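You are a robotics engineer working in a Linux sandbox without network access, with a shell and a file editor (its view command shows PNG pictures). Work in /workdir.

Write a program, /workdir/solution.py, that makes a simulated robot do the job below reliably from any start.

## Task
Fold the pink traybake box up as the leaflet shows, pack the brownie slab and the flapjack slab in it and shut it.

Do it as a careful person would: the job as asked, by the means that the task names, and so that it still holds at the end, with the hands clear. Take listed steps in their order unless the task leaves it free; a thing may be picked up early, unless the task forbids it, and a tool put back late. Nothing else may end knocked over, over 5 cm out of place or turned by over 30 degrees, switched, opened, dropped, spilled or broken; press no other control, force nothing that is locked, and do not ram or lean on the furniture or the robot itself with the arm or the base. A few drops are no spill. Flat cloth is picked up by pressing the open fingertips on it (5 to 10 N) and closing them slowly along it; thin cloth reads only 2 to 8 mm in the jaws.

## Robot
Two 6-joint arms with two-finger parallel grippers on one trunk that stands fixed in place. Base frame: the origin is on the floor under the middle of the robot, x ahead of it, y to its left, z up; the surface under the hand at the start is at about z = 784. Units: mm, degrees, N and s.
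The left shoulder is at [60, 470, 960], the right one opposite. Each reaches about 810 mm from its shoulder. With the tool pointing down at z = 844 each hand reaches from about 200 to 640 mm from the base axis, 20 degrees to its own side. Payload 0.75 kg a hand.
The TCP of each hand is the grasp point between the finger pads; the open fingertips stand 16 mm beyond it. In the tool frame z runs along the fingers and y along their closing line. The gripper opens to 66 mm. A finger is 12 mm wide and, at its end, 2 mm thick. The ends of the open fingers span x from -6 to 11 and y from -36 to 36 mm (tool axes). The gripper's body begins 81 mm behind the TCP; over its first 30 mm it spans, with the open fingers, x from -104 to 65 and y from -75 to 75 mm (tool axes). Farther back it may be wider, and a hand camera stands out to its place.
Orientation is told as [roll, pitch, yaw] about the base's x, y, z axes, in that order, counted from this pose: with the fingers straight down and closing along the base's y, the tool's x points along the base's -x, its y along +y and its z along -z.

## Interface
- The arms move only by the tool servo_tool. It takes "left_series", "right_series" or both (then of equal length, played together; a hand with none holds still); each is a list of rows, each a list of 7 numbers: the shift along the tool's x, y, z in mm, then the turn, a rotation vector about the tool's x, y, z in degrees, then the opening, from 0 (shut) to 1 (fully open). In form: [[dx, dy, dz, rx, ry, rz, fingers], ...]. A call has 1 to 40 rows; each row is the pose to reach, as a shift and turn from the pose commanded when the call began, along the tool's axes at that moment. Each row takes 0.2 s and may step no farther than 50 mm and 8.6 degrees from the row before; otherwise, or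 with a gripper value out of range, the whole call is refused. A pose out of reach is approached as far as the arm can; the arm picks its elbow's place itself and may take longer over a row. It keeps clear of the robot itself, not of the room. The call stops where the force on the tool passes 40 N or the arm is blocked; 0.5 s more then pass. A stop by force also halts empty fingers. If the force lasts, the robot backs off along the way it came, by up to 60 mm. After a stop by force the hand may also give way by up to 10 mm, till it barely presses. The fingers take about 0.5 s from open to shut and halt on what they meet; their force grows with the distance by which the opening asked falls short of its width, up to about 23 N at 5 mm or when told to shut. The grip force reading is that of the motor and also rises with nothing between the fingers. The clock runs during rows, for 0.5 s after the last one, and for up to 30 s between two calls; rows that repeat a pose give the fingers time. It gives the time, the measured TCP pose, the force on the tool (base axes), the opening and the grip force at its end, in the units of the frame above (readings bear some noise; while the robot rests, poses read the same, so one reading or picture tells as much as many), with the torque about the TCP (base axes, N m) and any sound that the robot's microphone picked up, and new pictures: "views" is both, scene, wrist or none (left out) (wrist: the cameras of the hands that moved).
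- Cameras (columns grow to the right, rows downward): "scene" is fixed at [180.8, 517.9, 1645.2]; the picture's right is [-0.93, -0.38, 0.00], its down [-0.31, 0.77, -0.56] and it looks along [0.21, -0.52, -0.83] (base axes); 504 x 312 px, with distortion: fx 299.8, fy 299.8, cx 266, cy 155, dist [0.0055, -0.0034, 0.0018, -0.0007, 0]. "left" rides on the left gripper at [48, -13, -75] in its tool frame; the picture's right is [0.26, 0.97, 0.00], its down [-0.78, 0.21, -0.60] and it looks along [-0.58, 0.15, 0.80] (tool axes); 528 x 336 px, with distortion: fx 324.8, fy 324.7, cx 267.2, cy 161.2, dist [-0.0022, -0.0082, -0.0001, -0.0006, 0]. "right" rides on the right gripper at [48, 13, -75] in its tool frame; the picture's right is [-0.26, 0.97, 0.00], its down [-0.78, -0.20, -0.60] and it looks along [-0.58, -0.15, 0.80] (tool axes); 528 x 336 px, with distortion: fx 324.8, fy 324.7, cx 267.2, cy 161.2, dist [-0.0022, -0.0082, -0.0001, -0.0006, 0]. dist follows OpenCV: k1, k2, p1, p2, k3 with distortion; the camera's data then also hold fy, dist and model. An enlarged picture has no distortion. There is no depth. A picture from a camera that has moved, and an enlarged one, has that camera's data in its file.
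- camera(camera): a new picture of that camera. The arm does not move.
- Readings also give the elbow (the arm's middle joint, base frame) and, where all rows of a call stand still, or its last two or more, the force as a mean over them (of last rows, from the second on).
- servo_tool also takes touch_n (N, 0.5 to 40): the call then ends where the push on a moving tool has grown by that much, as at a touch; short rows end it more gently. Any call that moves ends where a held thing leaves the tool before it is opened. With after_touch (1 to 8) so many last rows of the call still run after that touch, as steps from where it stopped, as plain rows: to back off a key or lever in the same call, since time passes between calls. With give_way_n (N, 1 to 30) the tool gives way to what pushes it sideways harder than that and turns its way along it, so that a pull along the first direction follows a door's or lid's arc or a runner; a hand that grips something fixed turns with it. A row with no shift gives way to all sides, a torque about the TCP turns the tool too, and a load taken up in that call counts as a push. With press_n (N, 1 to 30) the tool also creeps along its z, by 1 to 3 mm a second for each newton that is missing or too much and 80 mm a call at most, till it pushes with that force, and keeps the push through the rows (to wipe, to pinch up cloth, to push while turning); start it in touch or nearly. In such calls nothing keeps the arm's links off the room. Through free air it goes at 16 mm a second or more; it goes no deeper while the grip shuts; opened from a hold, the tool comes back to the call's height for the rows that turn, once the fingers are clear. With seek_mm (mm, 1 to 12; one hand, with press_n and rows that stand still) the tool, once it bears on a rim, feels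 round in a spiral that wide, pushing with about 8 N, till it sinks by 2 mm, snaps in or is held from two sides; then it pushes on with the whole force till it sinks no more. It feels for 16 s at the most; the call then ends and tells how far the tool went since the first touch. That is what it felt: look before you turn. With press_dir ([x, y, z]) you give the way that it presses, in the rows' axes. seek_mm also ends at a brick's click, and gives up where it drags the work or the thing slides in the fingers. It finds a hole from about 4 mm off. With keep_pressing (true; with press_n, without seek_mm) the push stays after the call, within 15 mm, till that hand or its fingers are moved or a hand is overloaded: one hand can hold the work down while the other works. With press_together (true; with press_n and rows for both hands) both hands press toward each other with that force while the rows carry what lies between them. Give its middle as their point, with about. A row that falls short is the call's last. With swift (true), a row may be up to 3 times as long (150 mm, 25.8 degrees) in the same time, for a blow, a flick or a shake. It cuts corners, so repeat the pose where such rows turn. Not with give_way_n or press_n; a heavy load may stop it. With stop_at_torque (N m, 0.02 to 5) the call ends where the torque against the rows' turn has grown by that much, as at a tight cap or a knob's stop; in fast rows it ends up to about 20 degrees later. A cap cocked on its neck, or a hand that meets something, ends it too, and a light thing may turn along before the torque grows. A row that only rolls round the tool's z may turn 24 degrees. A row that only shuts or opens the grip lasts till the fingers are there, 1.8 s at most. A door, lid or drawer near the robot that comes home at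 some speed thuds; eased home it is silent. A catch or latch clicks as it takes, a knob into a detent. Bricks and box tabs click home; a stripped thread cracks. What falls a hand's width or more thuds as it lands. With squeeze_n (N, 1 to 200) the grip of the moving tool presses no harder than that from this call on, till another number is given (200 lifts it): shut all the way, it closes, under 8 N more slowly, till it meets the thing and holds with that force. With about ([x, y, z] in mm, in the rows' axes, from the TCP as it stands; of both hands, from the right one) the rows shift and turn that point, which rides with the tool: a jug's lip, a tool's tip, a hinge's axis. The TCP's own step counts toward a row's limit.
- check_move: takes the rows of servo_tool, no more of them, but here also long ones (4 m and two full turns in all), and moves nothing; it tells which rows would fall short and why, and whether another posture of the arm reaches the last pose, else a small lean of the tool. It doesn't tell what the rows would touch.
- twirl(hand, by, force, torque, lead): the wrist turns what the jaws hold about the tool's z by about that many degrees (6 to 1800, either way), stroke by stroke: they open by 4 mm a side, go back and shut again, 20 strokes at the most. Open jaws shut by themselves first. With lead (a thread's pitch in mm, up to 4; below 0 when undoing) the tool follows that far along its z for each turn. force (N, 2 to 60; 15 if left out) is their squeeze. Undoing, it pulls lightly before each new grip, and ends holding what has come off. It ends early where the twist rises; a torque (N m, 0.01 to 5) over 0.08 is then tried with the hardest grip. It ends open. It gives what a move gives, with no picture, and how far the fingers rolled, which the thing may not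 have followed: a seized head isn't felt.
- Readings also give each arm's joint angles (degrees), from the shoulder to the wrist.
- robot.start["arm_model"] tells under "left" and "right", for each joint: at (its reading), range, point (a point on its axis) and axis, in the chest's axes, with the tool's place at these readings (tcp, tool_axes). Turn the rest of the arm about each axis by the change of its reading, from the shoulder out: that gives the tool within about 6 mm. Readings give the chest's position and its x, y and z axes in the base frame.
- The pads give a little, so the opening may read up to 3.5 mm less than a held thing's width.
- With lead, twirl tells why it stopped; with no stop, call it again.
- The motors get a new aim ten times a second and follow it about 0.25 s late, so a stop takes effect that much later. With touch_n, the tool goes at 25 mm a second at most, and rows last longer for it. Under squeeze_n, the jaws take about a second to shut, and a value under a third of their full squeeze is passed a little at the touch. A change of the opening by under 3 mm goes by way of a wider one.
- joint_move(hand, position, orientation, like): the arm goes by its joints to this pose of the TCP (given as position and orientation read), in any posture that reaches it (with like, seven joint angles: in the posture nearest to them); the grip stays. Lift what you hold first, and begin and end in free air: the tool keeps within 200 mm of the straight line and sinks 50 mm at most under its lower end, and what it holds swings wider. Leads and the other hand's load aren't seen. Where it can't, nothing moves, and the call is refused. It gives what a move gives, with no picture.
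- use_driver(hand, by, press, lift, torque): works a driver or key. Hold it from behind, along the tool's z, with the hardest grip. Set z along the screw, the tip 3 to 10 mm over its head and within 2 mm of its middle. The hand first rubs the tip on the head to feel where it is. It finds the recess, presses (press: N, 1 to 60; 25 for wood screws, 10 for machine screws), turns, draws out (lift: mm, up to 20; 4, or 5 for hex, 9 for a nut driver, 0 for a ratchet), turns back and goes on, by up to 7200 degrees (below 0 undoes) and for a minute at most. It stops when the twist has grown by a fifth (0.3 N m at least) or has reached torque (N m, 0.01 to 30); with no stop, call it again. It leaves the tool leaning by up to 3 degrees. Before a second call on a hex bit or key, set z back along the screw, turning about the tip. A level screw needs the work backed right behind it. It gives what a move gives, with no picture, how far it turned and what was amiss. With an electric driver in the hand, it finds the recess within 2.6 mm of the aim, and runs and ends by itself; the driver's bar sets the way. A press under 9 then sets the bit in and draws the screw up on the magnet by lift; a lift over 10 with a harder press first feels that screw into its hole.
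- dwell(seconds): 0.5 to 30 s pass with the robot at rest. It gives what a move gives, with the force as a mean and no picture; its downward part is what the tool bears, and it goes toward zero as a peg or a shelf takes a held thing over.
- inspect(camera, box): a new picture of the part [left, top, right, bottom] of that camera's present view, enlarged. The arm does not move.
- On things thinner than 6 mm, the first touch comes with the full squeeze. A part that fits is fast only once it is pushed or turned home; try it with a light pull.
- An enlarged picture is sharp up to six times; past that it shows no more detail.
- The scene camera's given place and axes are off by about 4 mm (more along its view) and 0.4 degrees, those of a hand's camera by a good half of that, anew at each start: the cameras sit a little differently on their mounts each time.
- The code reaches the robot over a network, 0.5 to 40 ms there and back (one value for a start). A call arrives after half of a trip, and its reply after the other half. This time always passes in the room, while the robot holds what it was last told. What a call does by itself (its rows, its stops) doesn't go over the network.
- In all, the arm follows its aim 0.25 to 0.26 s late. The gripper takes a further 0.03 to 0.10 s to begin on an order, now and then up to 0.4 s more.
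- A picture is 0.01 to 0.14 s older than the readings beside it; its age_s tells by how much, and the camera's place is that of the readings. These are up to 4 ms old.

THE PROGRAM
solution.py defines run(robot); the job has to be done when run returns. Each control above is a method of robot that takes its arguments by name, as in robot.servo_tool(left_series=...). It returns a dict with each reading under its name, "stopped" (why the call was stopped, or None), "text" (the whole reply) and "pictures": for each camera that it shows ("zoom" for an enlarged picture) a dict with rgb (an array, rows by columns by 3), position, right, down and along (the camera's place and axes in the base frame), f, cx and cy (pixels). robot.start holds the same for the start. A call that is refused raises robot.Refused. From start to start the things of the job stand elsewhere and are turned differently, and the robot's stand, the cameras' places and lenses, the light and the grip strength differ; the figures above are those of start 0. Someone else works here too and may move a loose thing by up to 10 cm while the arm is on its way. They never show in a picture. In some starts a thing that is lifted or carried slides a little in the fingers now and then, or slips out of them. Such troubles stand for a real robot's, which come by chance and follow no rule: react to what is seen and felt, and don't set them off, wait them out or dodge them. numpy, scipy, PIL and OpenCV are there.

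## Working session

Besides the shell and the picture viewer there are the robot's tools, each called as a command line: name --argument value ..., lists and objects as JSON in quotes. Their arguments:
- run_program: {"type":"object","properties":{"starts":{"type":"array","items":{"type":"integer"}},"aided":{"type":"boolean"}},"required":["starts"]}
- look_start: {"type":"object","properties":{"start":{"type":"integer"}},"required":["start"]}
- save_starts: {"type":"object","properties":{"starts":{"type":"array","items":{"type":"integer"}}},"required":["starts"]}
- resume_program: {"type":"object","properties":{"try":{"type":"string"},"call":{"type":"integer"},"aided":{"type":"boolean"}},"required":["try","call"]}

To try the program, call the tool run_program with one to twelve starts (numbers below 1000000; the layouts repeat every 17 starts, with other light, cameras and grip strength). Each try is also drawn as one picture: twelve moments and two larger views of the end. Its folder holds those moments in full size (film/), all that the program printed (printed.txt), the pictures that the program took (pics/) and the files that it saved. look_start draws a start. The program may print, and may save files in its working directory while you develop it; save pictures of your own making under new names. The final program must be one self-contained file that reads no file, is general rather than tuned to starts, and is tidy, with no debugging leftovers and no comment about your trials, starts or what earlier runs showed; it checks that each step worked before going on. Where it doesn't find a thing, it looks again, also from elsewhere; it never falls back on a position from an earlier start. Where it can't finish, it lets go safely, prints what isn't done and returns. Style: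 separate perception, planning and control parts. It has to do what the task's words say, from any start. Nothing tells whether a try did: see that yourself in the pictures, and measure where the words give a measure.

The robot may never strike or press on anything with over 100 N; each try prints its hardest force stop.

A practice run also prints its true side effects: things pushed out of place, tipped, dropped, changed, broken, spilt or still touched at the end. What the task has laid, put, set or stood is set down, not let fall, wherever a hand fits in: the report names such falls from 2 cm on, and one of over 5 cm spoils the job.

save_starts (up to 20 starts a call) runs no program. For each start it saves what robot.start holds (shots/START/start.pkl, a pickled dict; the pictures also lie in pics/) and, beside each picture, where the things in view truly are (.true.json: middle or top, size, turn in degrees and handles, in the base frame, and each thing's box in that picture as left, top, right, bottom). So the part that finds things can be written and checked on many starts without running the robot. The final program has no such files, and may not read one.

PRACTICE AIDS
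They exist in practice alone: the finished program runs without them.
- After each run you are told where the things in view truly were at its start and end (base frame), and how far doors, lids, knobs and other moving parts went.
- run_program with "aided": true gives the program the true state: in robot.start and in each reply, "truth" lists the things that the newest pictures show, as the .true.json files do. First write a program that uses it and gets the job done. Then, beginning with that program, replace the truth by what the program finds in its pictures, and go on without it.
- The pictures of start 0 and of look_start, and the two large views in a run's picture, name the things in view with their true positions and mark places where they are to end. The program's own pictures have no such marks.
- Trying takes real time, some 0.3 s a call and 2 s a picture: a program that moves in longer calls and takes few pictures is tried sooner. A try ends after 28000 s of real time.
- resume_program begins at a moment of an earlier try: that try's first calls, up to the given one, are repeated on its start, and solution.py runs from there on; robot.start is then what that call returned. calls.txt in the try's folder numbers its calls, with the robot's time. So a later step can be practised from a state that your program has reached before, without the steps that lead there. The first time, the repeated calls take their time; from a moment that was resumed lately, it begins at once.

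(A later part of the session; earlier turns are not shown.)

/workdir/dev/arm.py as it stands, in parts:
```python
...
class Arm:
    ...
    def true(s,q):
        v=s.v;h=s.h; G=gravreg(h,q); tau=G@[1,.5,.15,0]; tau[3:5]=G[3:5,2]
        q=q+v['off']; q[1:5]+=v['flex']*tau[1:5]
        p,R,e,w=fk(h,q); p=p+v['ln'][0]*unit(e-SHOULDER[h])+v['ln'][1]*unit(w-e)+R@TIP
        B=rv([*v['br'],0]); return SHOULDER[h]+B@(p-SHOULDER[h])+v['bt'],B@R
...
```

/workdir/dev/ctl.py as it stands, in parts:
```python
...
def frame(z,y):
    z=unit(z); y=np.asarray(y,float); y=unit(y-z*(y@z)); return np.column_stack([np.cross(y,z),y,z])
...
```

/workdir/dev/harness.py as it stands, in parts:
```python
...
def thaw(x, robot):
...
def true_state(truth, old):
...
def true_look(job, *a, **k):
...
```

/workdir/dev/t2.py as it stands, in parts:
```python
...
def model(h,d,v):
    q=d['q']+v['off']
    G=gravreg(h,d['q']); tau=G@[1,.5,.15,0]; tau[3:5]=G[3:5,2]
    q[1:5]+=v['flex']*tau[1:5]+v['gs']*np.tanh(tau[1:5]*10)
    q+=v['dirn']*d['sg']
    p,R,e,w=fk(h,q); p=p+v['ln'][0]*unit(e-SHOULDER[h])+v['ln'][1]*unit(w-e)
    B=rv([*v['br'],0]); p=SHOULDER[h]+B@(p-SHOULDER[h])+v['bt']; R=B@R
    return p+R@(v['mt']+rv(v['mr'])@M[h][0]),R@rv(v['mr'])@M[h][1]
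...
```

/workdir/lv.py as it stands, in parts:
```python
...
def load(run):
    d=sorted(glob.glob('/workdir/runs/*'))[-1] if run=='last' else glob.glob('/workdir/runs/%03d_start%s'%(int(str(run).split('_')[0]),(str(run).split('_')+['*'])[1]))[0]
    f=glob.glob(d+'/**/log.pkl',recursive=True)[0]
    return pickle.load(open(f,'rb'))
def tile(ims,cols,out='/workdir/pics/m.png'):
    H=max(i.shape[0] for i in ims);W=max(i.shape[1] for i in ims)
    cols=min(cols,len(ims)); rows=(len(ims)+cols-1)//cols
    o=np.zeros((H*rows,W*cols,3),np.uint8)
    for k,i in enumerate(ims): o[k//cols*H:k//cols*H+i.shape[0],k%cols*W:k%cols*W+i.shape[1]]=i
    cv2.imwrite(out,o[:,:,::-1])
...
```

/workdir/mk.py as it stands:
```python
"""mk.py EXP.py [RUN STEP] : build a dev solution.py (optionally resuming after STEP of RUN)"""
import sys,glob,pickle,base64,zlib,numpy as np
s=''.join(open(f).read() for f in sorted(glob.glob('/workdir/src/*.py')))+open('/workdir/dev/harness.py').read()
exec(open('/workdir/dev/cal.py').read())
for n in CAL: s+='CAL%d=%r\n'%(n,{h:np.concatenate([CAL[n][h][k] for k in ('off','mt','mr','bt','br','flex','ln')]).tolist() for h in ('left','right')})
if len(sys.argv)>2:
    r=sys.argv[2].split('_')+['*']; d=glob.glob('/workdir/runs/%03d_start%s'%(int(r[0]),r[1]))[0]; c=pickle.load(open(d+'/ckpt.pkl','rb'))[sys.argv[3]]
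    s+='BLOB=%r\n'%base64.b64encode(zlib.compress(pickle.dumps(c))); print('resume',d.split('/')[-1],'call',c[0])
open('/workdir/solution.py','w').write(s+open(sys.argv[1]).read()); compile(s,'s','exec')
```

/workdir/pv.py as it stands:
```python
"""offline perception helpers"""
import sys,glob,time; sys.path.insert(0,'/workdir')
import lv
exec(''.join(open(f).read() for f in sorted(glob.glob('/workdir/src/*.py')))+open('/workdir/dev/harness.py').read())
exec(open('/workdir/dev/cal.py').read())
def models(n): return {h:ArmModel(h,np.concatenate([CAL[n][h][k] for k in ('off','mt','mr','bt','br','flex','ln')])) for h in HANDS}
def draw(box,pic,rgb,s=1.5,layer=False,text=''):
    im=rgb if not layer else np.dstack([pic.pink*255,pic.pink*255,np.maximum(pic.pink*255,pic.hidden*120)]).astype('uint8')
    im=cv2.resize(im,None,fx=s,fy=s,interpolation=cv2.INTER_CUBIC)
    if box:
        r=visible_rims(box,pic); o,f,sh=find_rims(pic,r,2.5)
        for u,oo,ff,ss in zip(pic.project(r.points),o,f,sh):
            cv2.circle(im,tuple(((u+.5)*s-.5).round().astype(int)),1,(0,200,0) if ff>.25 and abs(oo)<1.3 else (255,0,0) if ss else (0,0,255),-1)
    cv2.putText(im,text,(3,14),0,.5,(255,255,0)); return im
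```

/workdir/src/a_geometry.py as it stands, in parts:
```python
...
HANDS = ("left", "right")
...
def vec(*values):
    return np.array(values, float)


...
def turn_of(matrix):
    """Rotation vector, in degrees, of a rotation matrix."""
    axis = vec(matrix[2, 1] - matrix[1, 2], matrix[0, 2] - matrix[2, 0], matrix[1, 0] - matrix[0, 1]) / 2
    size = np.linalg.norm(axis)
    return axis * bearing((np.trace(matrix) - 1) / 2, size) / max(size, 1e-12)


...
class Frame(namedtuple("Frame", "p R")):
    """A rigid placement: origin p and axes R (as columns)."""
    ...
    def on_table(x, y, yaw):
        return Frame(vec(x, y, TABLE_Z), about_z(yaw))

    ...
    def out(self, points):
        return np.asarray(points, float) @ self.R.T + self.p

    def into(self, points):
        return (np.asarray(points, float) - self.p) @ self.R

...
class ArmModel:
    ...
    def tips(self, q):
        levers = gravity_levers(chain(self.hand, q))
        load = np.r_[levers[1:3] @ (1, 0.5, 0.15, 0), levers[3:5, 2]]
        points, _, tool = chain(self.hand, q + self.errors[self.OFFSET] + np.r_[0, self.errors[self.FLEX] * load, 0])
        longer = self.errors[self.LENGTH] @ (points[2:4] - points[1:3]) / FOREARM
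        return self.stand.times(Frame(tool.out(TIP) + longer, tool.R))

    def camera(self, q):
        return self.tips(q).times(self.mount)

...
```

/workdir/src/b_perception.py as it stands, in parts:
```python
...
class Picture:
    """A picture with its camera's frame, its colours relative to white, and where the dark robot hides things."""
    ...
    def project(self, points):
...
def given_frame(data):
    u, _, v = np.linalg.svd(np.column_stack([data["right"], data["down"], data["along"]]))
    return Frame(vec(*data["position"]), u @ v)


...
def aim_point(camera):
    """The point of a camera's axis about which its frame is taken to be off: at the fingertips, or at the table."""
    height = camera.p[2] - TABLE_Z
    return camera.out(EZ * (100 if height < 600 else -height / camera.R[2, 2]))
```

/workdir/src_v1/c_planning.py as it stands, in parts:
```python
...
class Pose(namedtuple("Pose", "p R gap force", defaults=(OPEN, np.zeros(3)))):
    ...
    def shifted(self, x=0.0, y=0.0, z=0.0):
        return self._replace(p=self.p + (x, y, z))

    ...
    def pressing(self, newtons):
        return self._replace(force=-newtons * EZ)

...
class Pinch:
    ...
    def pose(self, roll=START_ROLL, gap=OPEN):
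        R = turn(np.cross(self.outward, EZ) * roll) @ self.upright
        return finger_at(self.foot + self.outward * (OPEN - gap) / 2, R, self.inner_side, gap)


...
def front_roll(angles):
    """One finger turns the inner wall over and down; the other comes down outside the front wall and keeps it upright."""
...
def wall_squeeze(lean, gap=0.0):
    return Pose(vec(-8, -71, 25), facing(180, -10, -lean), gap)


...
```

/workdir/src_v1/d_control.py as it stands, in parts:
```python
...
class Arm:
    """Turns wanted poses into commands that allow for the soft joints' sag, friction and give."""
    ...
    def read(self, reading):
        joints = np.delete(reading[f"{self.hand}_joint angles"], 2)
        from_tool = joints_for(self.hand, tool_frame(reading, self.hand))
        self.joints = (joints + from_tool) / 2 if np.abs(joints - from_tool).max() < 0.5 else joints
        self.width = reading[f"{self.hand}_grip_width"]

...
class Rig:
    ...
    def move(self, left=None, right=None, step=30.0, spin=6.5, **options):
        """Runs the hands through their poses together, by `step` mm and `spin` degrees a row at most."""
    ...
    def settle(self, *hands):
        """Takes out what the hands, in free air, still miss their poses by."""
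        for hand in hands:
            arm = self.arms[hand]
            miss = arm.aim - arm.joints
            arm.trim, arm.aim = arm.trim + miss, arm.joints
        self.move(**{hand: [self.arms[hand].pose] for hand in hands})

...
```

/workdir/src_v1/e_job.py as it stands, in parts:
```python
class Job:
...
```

View /workdir/pics/m.png

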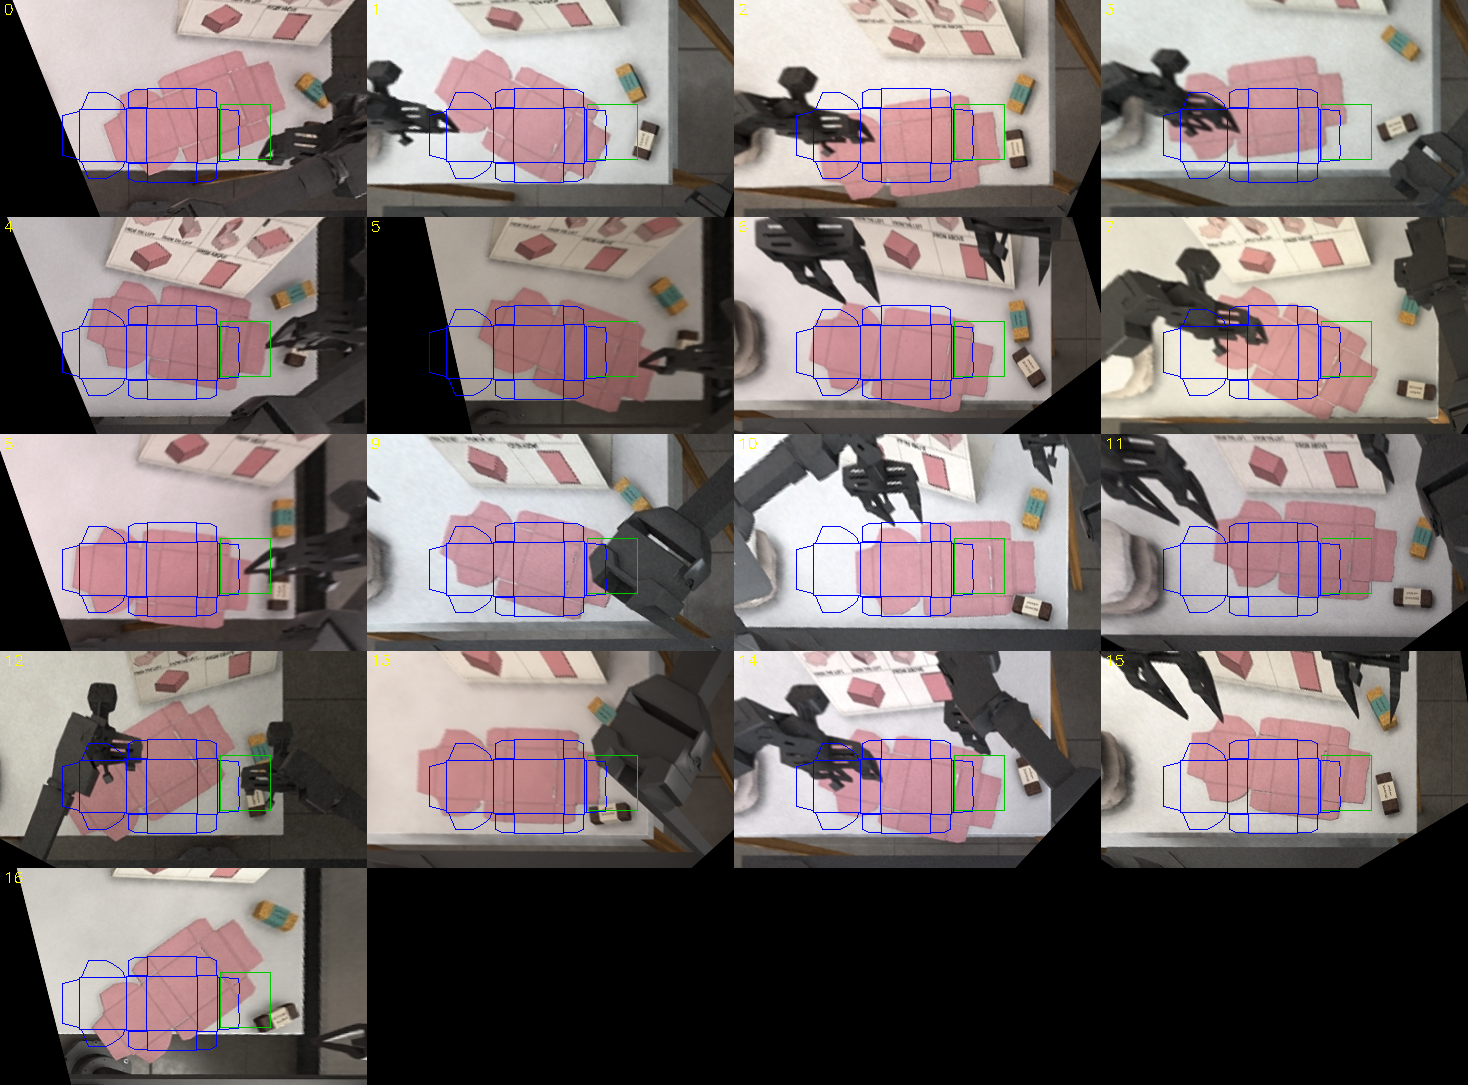

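```bash
cd /workdir && cat > /tmp/d.py <<'E'
exec(open('/workdir/pv.py').read())
run=sys.argv[1]; M=models(int(run.split('_')[1])); L=lv.load(run); ang={}; ims=[]
show=[int(a) for a in sys.argv[2:]]
for i,e in enumerate(L):
    P=e['r'].get('pictures') or {}
    if 'zoom' in P: fr,ang,T=true_state(e['r']['truth'],ang); tb=Box(fr,ang)
    for h in HANDS:
        if h in P and ang:
            a=Arm(h,e['r']); a.model=M[h]; c=a.model.camera(a.joints)
            p=Picture(P[h],c,(3,.6)); f=fit(tb,[p],np.full(17,1e-3)); sd=np.sqrt(np.diag(f.covariance))[17:]
            job=thaw(e['job'],None); F=job.rig.arms[h].pose.force
            if f.shown.sum()>40: print(e['n'],e['tag'][:9],h[0],'F%.0f'%np.linalg.norm(F),fr.into(a.tips.p).round().astype(int),'%d/%d'%(f.matched.sum(),f.shown.sum()),aim_point(p.frame)-aim_point(c),'%.1f'%sd[:3].max(),turn_of(p.frame.R@c.R.T))
            if e['n'] in show: ims+=[draw(tb,p,P[h]['rgb'],1.),draw(None,p,P[h]['rgb'],1.,True)]
if ims: lv.tile(ims,4)
E
python3 /tmp/d.py 40_10 | sed 's/  */ /g'
```

```text
Traceback (most recent call last):
  File "/tmp/d.py", line 9, in <module>
    a=Arm(h,e['r']); a.model=M[h]; c=a.model.camera(a.joints)
  File "<string>", line 792, in __init__
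  File "<string>", line 796, in read
KeyError: 'left_joint angles'
```

```bash
cd /workdir && sed -i "s/    P=e\['r'\].get('pictures') or {}/    P=e['r'].get('pictures') or {}\n    if 'left_joint angles' in e['r']: R=e['r']/; s/Arm(h,e\['r'\])/Arm(h,R)/" /tmp/d.py; python3 /tmp/d.py 40_10 | sed 's/  */ /g'
```

```text
16 square_up l F0 [ -1 193 109] 71/91 [0. 1.2 0.4] 1.4 [ 0.1 -0.2 0. ]
23 start_cre l F0 [-110 1 12] 68/89 [-0.1 1.9 0.1] 1.3 [ 0.1 -0.2 -0. ]
28 start_cre l F18 [-107 1 17] 53/57 [-0.8 1.7 -0.1] 1.5 [-0.2 -0. -0.1]
33 start_cre l F0 [-122 4 72] 87/91 [-0.6 0.5 0.9] 1.6 [ 0.3 -0.3 0.2]
38 start_cre l F0 [111 -1 12] 66/67 [0.9 3.8 1. ] 1.3 [-0.1 -0.3 0. ]
43 start_cre l F18 [107 1 16] 49/52 [1.9 1. 0.5] 1.7 [ 0. -0.1 0.1]
48 start_cre l F0 [123 2 73] 50/51 [1.1 2.8 1.1] 1.7 [ 0. -0.1 -0.1]
54 start_cre l F0 [ -12 -171 14] 44/62 [1.2 2.1 0.1] 1.1 [ 0.3 -0.2 -0. ]
59 start_cre l F18 [ -13 -164 17] 43/52 [ 0.6 1.3 -0.3] 0.8 [ 0.3 -0. -0.3]
64 start_cre l F0 [ -10 -181 79] 63/78 [-0.1 2.5 0.5] 1.4 [-0. -0.2 -0.2]
77 fold_side l F0 [-119 52 23] 72/104 [-0.3 1.2 0.4] 1.9 [ 0.4 -0.1 0.3]
81 fold_side l F12 [-11 54 39] 83/118 [0.5 2.9 0.3] 0.6 [-0.2 -0.2 -0.1]
82 fold_side r F18 [ 0 -50 7] 15/145 [0. 0.2 0.3] 2.3 [ 0. -0.1 0.1]
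86 fold_side l F4 [-54 54 61] 101/133 [-0.3 1.8 0.2] 0.8 [-0. -0.2 -0. ]
87 fold_side r F18 [ 0 -50 6] 17/46 [0.1 0.2 1. ] 2.8 [-0.2 -0. 0.1]
92 fold_side l F0 [120 55 25] 78/103 [0.1 2.7 0.9] 2.0 [ 0.1 -0.1 0.1]
96 fold_side l F12 [11 56 42] 154/191 [-0.6 1.3 0.6] 0.5 [0.2 0.3 0.2]
97 fold_side r F18 [ 0 -51 7] 29/46 [-0.2 0.7 0.5] 2.8 [ 0.1 0.1 -0.1]
101 fold_side l F4 [56 52 59] 72/98 [-0.2 2.8 1.9] 1.1 [ 0.2 -0.1 0.2]
102 fold_side r F18 [ 1 -51 7] 29/42 [1.1 1.3 0.2] 2.1 [-0.1 0.2 0. ]
110 fold_back r F18 [ 0 -51 6] 32/42 [0.2 0.9 0.9] 2.3 [ 0. 0. -0.2]
114 fold_back l F2 [24 66 26] 34/41 [ 2.8 0.5 -3.5] 1.5 [-0.1 0.1 -0.7]
115 fold_back r F18 [ 1 -51 6] 35/47 [1.3 1.5 0.4] 1.8 [-0. 0.3 0.2]
126 fold_back r F18 [ 1 -51 7] 27/55 [ 1.8 1.2 -0.1] 1.8 [-0.2 0.2 0.1]
130 fold_back l F2 [-24 67 27] 53/57 [-0.2 1.7 -0.7] 0.5 [ 0.4 -0.1 -0.1]
131 fold_back r F18 [ 1 -50 7] 36/59 [ 1.3 1.1 -0.1] 1.9 [-0. 0.2 0. ]
180 right_sid l F2 [56 1 47] 59/63 [ 1. -0.1 -0.8] 2.1 [-0.4 -0.1 0.1]
184 right_sid l F0 [77 2 43] 45/50 [ 1.1 -0.1 -0.1] 2.6 [ 0.1 -0.1 0.1]
190 right_sid l F2 [-56 0 47] 50/53 [-0.4 1.4 0.5] 1.7 [0.1 0. 0.2]
194 right_sid l F0 [-79 0 43] 44/48 [0.2 0.7 0.4] 1.6 [ 0.1 0.2 -0. ]
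204 raise_fro r F0 [ -55 -131 111] 49/52 [ 0.2 1.4 -1. ] 0.5 [-0. -0.1 -0.1]
213 raise_fro r F2 [-14 -34 129] 68/78 [ 3.5 0.7 -2.3] 1.8 [ 0.7 0.2 -0.3]
218 raise_fro r F2 [ -17 -119 117] 127/138 [ 1.7 0.7 -1.5] 1.0 [0.5 0.1 0.1]
230 roll_fron r F0 [ -9 -185 73] 53/59 [-0.8 -1.8 -1.2] 1.5 [0.5 0.1 0.1]
243 pack l F0 [ 0 223 110] 69/77 [ 0.6 0.9 -0.5] 1.3 [0.1 0.2 0.4]
255 pack l F0 [ 0 222 111] 72/78 [ 0.9 0.9 -0.1] 1.3 [0.1 0.2 0.3]
268 pack l F0 [ 1 220 113] 73/75 [1.2 0.9 0.2] 1.3 [0.2 0.1 0.3]
273 pack l F0 [ 2 220 114] 76/80 [ 1.1 0.9 -0.2] 1.3 [0.2 0.2 0.3]
274 pack r F0 [-27 4 85] 42/54 [ 0.4 -0.8 0.1] 2.4 [ 0. 0.1 -0. ]
285 pack l F0 [ 2 219 115] 72/79 [ 0.7 1.1 -0.3] 1.3 [0.2 0. 0.2]
291 pack r F0 [27 3 85] 62/104 [ 0.6 -0.1 -0.6] 2.4 [ 0.1 -0. -0.1]
294 pack r F0 [27 3 39] 42/46 [ 1.1 0.7 -0.1] 2.5 [ 0.2 -0.1 -0.1]
297 pack l F0 [ 2 219 116] 75/79 [ 0.9 1.1 -0.2] 1.3 [0.2 0.1 0.3]
302 pack l F0 [ 2 219 116] 73/80 [ 0.9 1.2 -0.2] 1.4 [0.1 0.1 0.2]
303 pack r F0 [29 3 95] 105/113 [-0.6 -1.3 1.2] 0.9 [-0. -0.1 -0.3]
313 pull_in l F0 [ -2 210 116] 85/89 [ 1.4 0.9 -0.1] 1.3 [0.2 0.1 0.2]
321 start_lid l F0 [-103 224 11] 49/54 [-1. 1.5 0.1] 1.3 [0.2 0.2 0.3]
326 start_lid l F18 [-98 227 14] 37/45 [-1.5 1.8 0.5] 0.7 [ 0. 0.1 -0. ]
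331 start_lid l F0 [-114 225 72] 53/59 [-0.9 0.2 -0.6] 1.4 [ 0.3 -0.1 0.4]
336 start_lid l F0 [103 223 12] 47/53 [ 0.7 1.1 -0.4] 0.9 [ 0.2 -0.3 -0.3]
341 start_lid l F18 [ 94 224 11] 43/45 [ 0.6 0.8 -0.3] 0.7 [ 0.2 -0.3 -0.1]
346 start_lid l F0 [114 223 72] 61/74 [ 0.3 0.8 -0.3] 1.3 [ 0.2 0. -0.2]
353 start_lid l F0 [ 0 304 11] 58/58 [-1.7 1.3 0.1] 1.0 [0.1 0.1 0.1]
358 start_lid l F18 [ -1 299 14] 47/49 [-1.3 1.9 -0.8] 0.9 [-0.1 -0.1 0.1]
363 start_lid l F0 [ -2 306 70] 57/57 [-1.6 1.4 0.3] 1.3 [-0.1 -0.1 0.2]
```

```bash
cd /workdir && python3 /tmp/d.py 40_10 77 96 204 218 243 303 > /dev/null
```

```text
(no output)
```

View /workdir/pics/m.png

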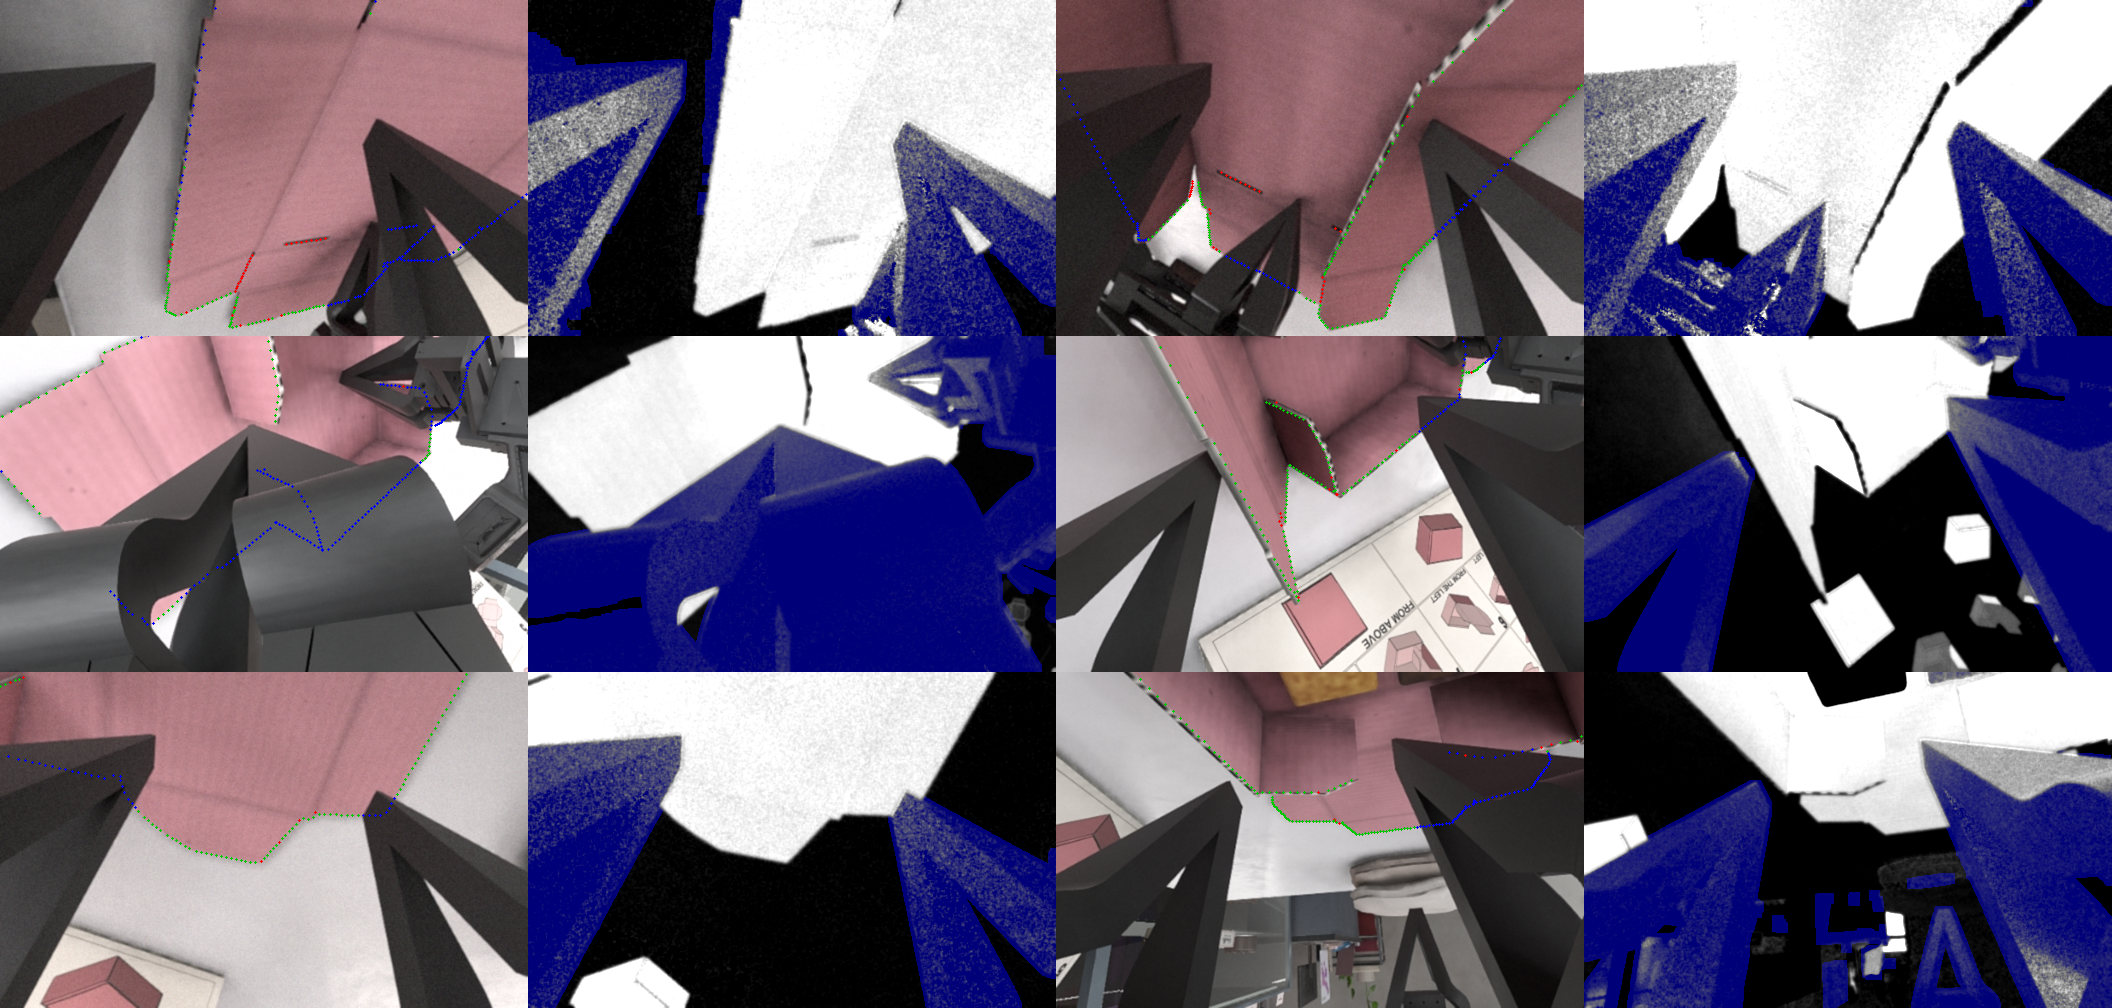

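```bash
cd /workdir && sed -n '/== right_sides/,/== pack/p' runs/040_start10/out.txt | sed 's/  */ /g' | cut -c1-170; echo; sed -n '/== right_sides/,/== pack/p' runs/040_start28/out.txt | sed 's/  */ /g'| cut -c1-170; cat > /tmp/e.py <<'E'
exec(open('/workdir/pv.py').read())
run=sys.argv[1]; M=models(int(run.split('_')[1])); L=lv.load(run)
for e in L:
    if int(sys.argv[2])<=e['n']<=int(sys.argv[3]) and 'left_force' in e['r']:
        o=''
        for h in HANDS:
            a=Arm(h,e['r']); a.model=M[h]; o+=' %s %s F%s w%.0f'%(h[0],a.tips.p-(0,0,784),np.round(e['r'][h+'_force']).astype(int),a.width)
        print(e['n'],[k[0] for k in e['kw'] if 'series' in k],o)
E
python3 /tmp/e.py 40_10 216 242 | sed 's/  */ /g'; python3 lv.py 40_10 216 243 -c3 -kzoom,right
```

```text
== right_sides call 174 t 322
 179 look (391.5 175.8 1.8) FS=92 tilt 1
 183 look (391.3 175.9 1.8) FS=89
 189 look (392.1 175.6 1.5) NS=92
 193 look (392.1 175.5 1.5) NS=89
== raise_front call 196 t 340
 202 look (392.0 175.4 1.5) 
 211 look (392.0 175.7 1.5) FR=90 WT=11 IW=20 NS=87 NFE=90 FFE=90
 216 look (391.9 175.7 1.4) FR=50 WT=1 IW=11 NFE=86 FFE=88
== bring_over call 218 t 375
 225 look (398.0 105.2 1.8) NS=89 FS=90 FBE=71
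== roll_front call 227 t 389
 236 look (397.9 105.9 2.2) FR=52 WT=51 IW=60 FS=89
== pack call 238 t 405

== right_sides call 173 t 325
 178 look (400.4 170.1 3.6) FS=92
 182 look (400.3 170.1 3.6) FS=89
 188 look (401.1 169.6 3.3) NS=92
 192 look (401.3 169.6 3.2) NS=89
== raise_front call 195 t 343
 201 look (401.1 169.5 3.3) 
 210 look (401.2 169.6 3.4) FR=90 WT=8 IW=20 NS=87 NFE=90
 215 look (401.1 169.8 3.4) FR=50 WT=1 IW=12 NFE=86
== bring_over call 217 t 378
 224 look (397.9 79.5 2.0) FR=45
== roll_front call 226 t 392
 SOUND 233 ['heard: click, click']
 236 look (398.7 81.4 2.4) FR=90 WT=80 IW=100 NS=90 NFE=90 FS=90
== pack call 238 t 410
219 ['r'] l [389.6 204.6 1.5] F[ 0 0 15] w0 r [ 381. -120.7 128.8] F[ 0 0 -2] w66
220 ['l'] l [389.9 204.3 1.4] F[ 1 0 12] w0 r [ 380.9 -120.7 129.3] F[-1 0 -1] w66
221 ['l'] l [392.2 99.5 1.2] F[-3 3 8] w0 r [ 381.5 -120.5 129.9] F[ 0 0 -1] w66
222 ['l'] l [395. 96. 108.9] F[ 1 0 -1] w0 r [ 381.6 -120.5 130. ] F[ 0 1 -2] w66
223 ['l'] l [396.9 171.9 109.8] F[ 4 -2 -1] w0 r [ 381.6 -120.5 130.1] F[1 0 0] w66
224 ['l'] l [393.9 175.2 2.4] F[ 2 -1 13] w0 r [ 381.8 -120.1 130.5] F[ 0 0 -1] w66
228 ['r'] l [393.6 175. 2.3] F[ 3 -2 15] w0 r [397.9 -78.4 75.3] F[ 2 1 -1] w50
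229 ['r'] l [393.5 175. 2.3] F[ 2 -1 15] w0 r [395. -79.5 73.3] F[0 1 0] w50
231 ['r'] l [393.8 175.6 2.4] F[ 1 -1 15] w0 r [391.5 43.7 28.1] F[1 2 1] w32
232 ['r'] l [393.7 175.6 2.5] F[ 1 -2 15] w0 r [392.3 36.8 28. ] F[2 3 1] w16
233 ['r'] l [393.1 174.8 2.6] F[ 2 -1 15] w0 r [392.5 32.5 27.6] F[3 6 3] w8
234 ['r'] l [393.1 174.8 2.6] F[ 2 -1 15] w0 r [391.2 34.2 23.9] F[5 9 1] w30
235 ['r'] l [393.1 174.7 2.6] F[ 2 -1 14] w0 r [391.5 33. 89.4] F[5 8 1] w30
239 ['l'] l [396. 172.6 108.8] F[ 0 0 -2] w0 r [391.7 32.9 89.7] F[4 6 1] w30
240 ['l'] l [392. 305.6 109.7] F[ 6 -2 -1] w66 r [391.6 32.7 89.4] F[3 6 0] w30
241 ['l'] l [390. 328.1 109.9] F[ 3 -1 0] w66 r [391.6 32.7 89.5] F[3 5 0] w30
8
```

View /workdir/pics/m.png

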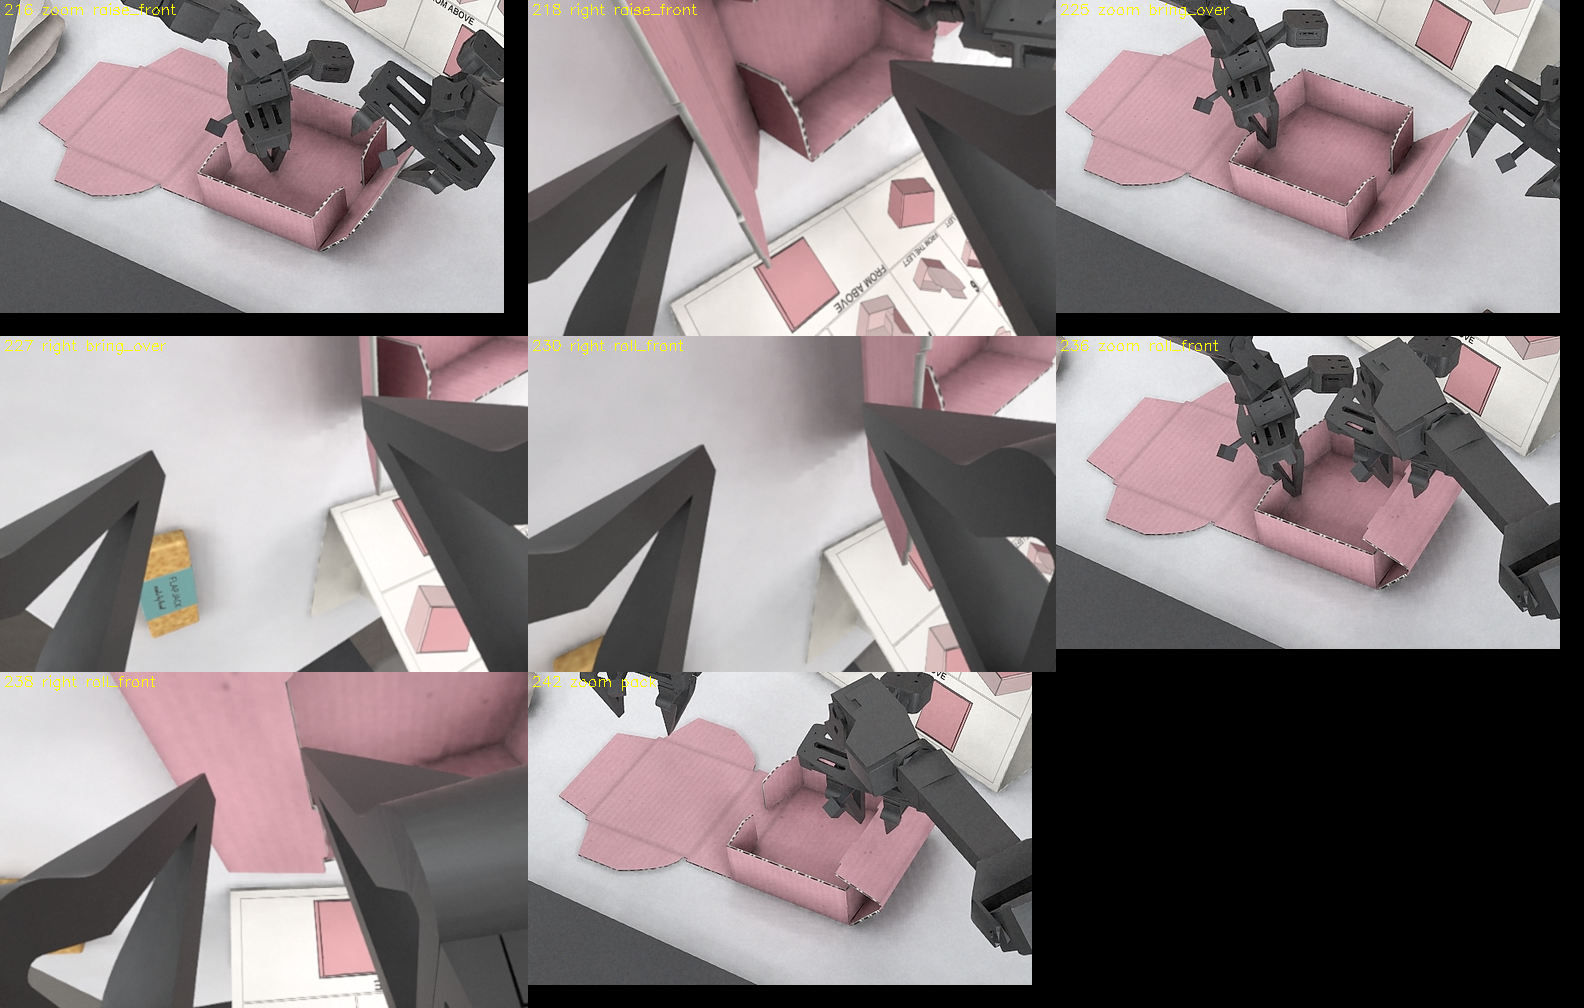

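```bash
cd /workdir && cat > /tmp/f.py <<'E'
exec(open('/workdir/pv.py').read())
import json
np.set_printoptions(precision=2)
ims=[]
def stats(p,d,t,tag):
    F=Frame.on_table(*t['centre'][:2],t['yaw']-90)
    G=np.stack([*np.meshgrid(np.arange(-45,45,.5),np.arange(-75,75,.5),indexing='ij')],-1); G=np.dstack([G,np.full(G.shape[:2],t['centre'][2]+9-784.)])
    u=p.project(F.out(G)).astype('float32'); im=cv2.remap(d['rgb'],u[...,0],u[...,1],1)
    if (im.sum(2)>0).mean()<.7: return
    L=[cv2.remap(l.astype('float32'),u[...,0],u[...,1],1) for l in (p.red,p.blue,p.light)]
    cv2.putText(im,tag,(3,14),0,.5,(255,0,0))
    for k,(a,b) in enumerate(((60,85),(135,165),(215,240))): cv2.putText(im,'%.2f %.2f %.0f'%tuple(np.median(l[70:110,a:b]) for l in L),(3+k*70,145+k*15),0,.45,(0,0,255))
    ims.append(im)
for n in (1,2,3,5,7,10,11,13,16):
    s=pickle.load(open('shots/%d/start.pkl'%n,'rb'))
    for c in ('scene','right'):
        d=s['pictures'][c]; p=Picture(d,given_frame(d),(12,.4))
        for t in json.load(open('shots/%d/pics/000_%s.true.json'%(n,c)))['things']:
            if 'slab' in t['name']: stats(p,d,t,'%d %s'%(n,c))
for run in ('40_28','40_10'):
    M=models(int(run[3:]))
    for e in lv.load(run):
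        if 'left_joint angles' in e['r']: R=e['r']
        P=e['r'].get('pictures') or {}
        if 'right' in P and e['tag']=='pack':
            a=Arm('right',R); p=Picture(P['right'],M['right'].camera(a.joints),(1,1))
            if len(ims)<42: im=cv2.resize(P['right']['rgb'],(283,180)); cv2.putText(im,'%d'%e['n'],(3,14),0,.5,(255,0,0)); ims.append(im)
lv.tile(ims,6)
E
python3 /tmp/f.py
```

```text
(no output)
```

View /workdir/pics/m.png

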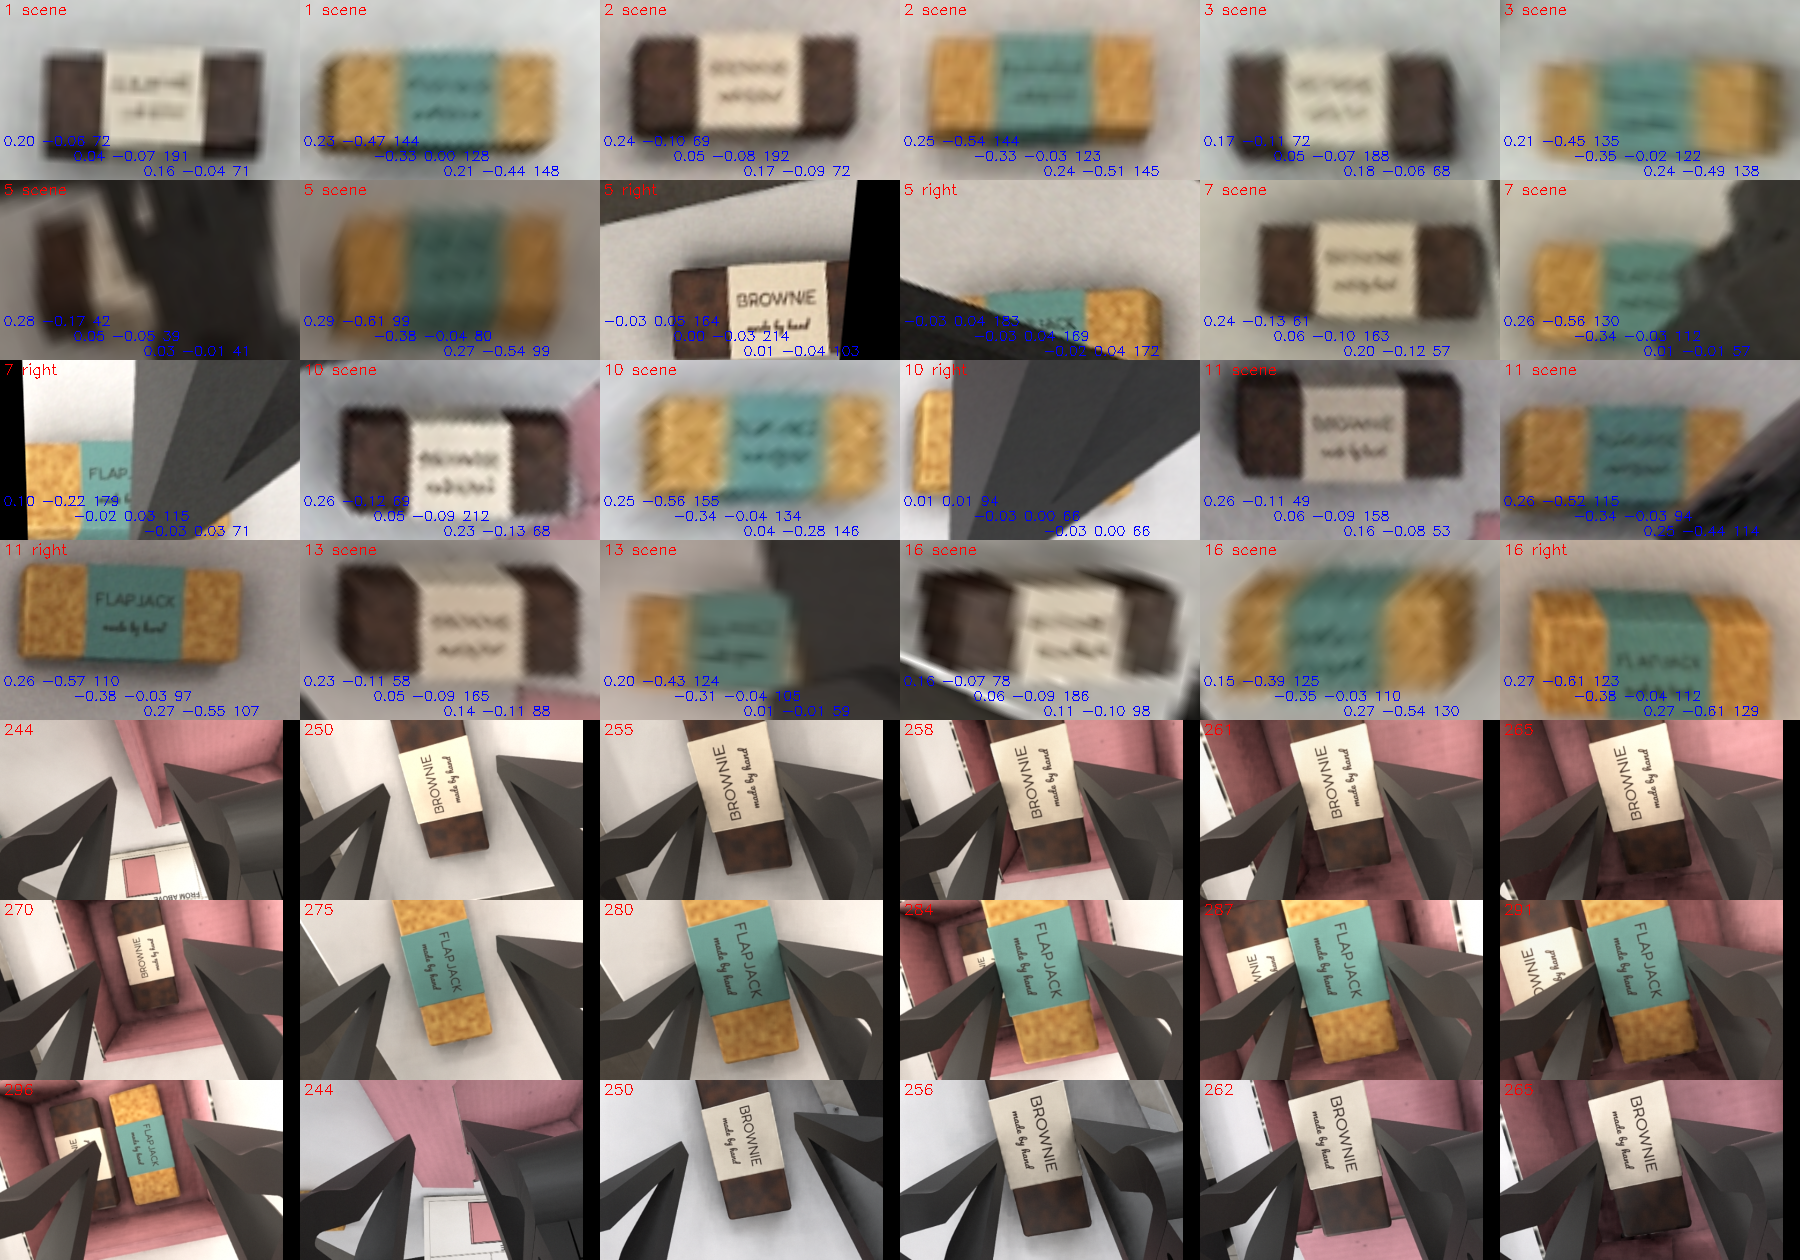

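```bash
cd /workdir && cat > dev/x1.py <<'E'
Job.look=true_look; VERBOSE=1
def roll(self):
    path = front_roll(self.angles)
    self.move("right", path[0].shifted(y=-25))
    self.rig.settle("right")
    self.move("right", *path, step=10)
    self.move("right", wall_squeeze(2, 22).shifted(y=4), wall_squeeze(6, 12))
    def go(*p):
        self.move("right", *p); a=self.rig.arms['right']; b=self.box
        print('   tips',b.into(a.tips.p),'lean %.1f w %.1f'%(np.degrees(np.arcsin(a.tips.R[:,2]@b.R[:,1])),a.width)); true_look(self); self.box=b; self.rig.robot.camera(camera='left')
    go(wall_squeeze(6, 12))
    go(wall_squeeze(14), wall_squeeze(14))
    go(wall_squeeze(6))
    go(wall_squeeze(-2))
    go(wall_squeeze(-2).pressing(5))
    go(wall_squeeze(-7).shifted(y=2))
    go(wall_squeeze(14)._replace(force=vec(0,-3,0)))
    go(wall_squeeze(-4)._replace(force=vec(0,3,0)))
    go(*[wall_squeeze(0, 30)] * 2)
STEPS=[roll]
E
python3 mk.py dev/x1.py 40_10 bring_over; python3 - <<'E'
import sys; sys.path.insert(0,'/workdir')
import lv
L=lv.load('40_10')
for e in L:
    P=e['r'].get('pictures') or {}
    if e['n'] in (3,15,225): print({c:{k:v for k,v in d.items() if k!='rgb'} for c,d in P.items()}, e['kw'], [k for k in e['r']])
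e=[e for e in lv.load('40_28') if e['n']==233][0]; print({k:v for k,v in e['r'].items() if k in('text','heard','sound')}, list(e['r']))
E
```

```text
resume 040_start10 call 227
{'scene': {'position': array([-403.7, -438.3, 1886. ]), 'right': array([ 0.4616, -0.8871,  0.    ]), 'down': array([-0.6425, -0.3343, -0.6895]), 'along': array([ 0.6116,  0.3182, -0.7243]), 'f': 434.7, 'cx': 266.0, 'cy': 155.0, 'fy': 434.6, 'dist': array([ 0.0055, -0.0034,  0.0018, -0.0007,  0.    ]), 'model': 'radial', 'age_s': 0.053}} {'camera': 'scene'} ['stopped', 'text', 'taken', 'truth', 'pictures']
{'zoom': {'position': array([-403.7, -438.3, 1886. ]), 'right': array([ 0.4616, -0.8871,  0.    ]), 'down': array([-0.6425, -0.3343, -0.6895]), 'along': array([ 0.6116,  0.3182, -0.7243]), 'f': 1281.6, 'cx': 450.6, 'cy': 156.4, 'age_s': 0.068}} {'camera': 'scene', 'box': [113, 102, 284, 208]} ['stopped', 'text', '2.95 times; it has an f, cx and cy of its own', 'truth', 'pictures']
{'zoom': {'position': array([-403.7, -438.3, 1886. ]), 'right': array([ 0.4616, -0.8871,  0.    ]), 'down': array([-0.6425, -0.3343, -0.6895]), 'along': array([ 0.6116,  0.3182, -0.7243]), 'f': 1246.0, 'cx': 362.1, 'cy': 123.3, 'age_s': 0.064}} {'camera': 'scene', 'box': [140, 112, 315, 221]} ['stopped', 'text', '2.87 times; it has an f, cx and cy of its own', 'truth', 'pictures']
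{'text': "clock: 407.4\nleft_position: [399.2, 180.5, 804.4]\nleft_orientation: [-15.1, -14.6, -38.8]\nleft_force: [2.8, -0.7, 16.5]\nleft_wrist_torque: [0.04, 0.13, 0.02]\nleft_grip_width: 0.0\nleft_finger_force: 19.8\nleft_joint angles: [33.2, 26.3, 0.0, 108.5, 29.1, 35.7, -30.0]\nleft_elbow: [216.1, 368.0, 1202.1]\nright_position: [394.7, 7.6, 833.3]\nright_orientation: [0.4, -8.2, -0.2]\nright_force: [0.7, -0.7, 2.2]\nright_wrist_torque: [-0.12, 0.15, 0.09]\nright_grip_width: 8.5\nright_finger_force: 27.6\nright_joint angles: [57.3, 52.2, 0.0, 50.4, -7.0, 72.7, 59.3]\nright_elbow: [208.2, -240.0, 1096.9]\nright joints allow a turn about the tool's z of: [110.0, -230.0]\nchest position: [-0.4, -0.2, 959.9]\nchest axes: [[1.0, 0.0, 0.0002], [0.0, 1.0, 0.0002], [-0.0002, -0.0002, 1.0]]\nheard: click, click", 'heard': 'click, click'} ['stopped', 'text', 'clock', 'left_position', 'left_orientation', 'left_force', 'left_wrist_torque', 'left_grip_width', 'left_finger_force', 'left_joint angles', 'left_elbow', 'right_position', 'right_orientation', 'right_force', 'right_wrist_torque', 'right_grip_width', 'right_finger_force', 'right_joint angles', 'right_elbow', "right joints allow a turn about the tool's z of", 'chest position', 'chest axes', 'heard', 'truth', 'pictures']
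```

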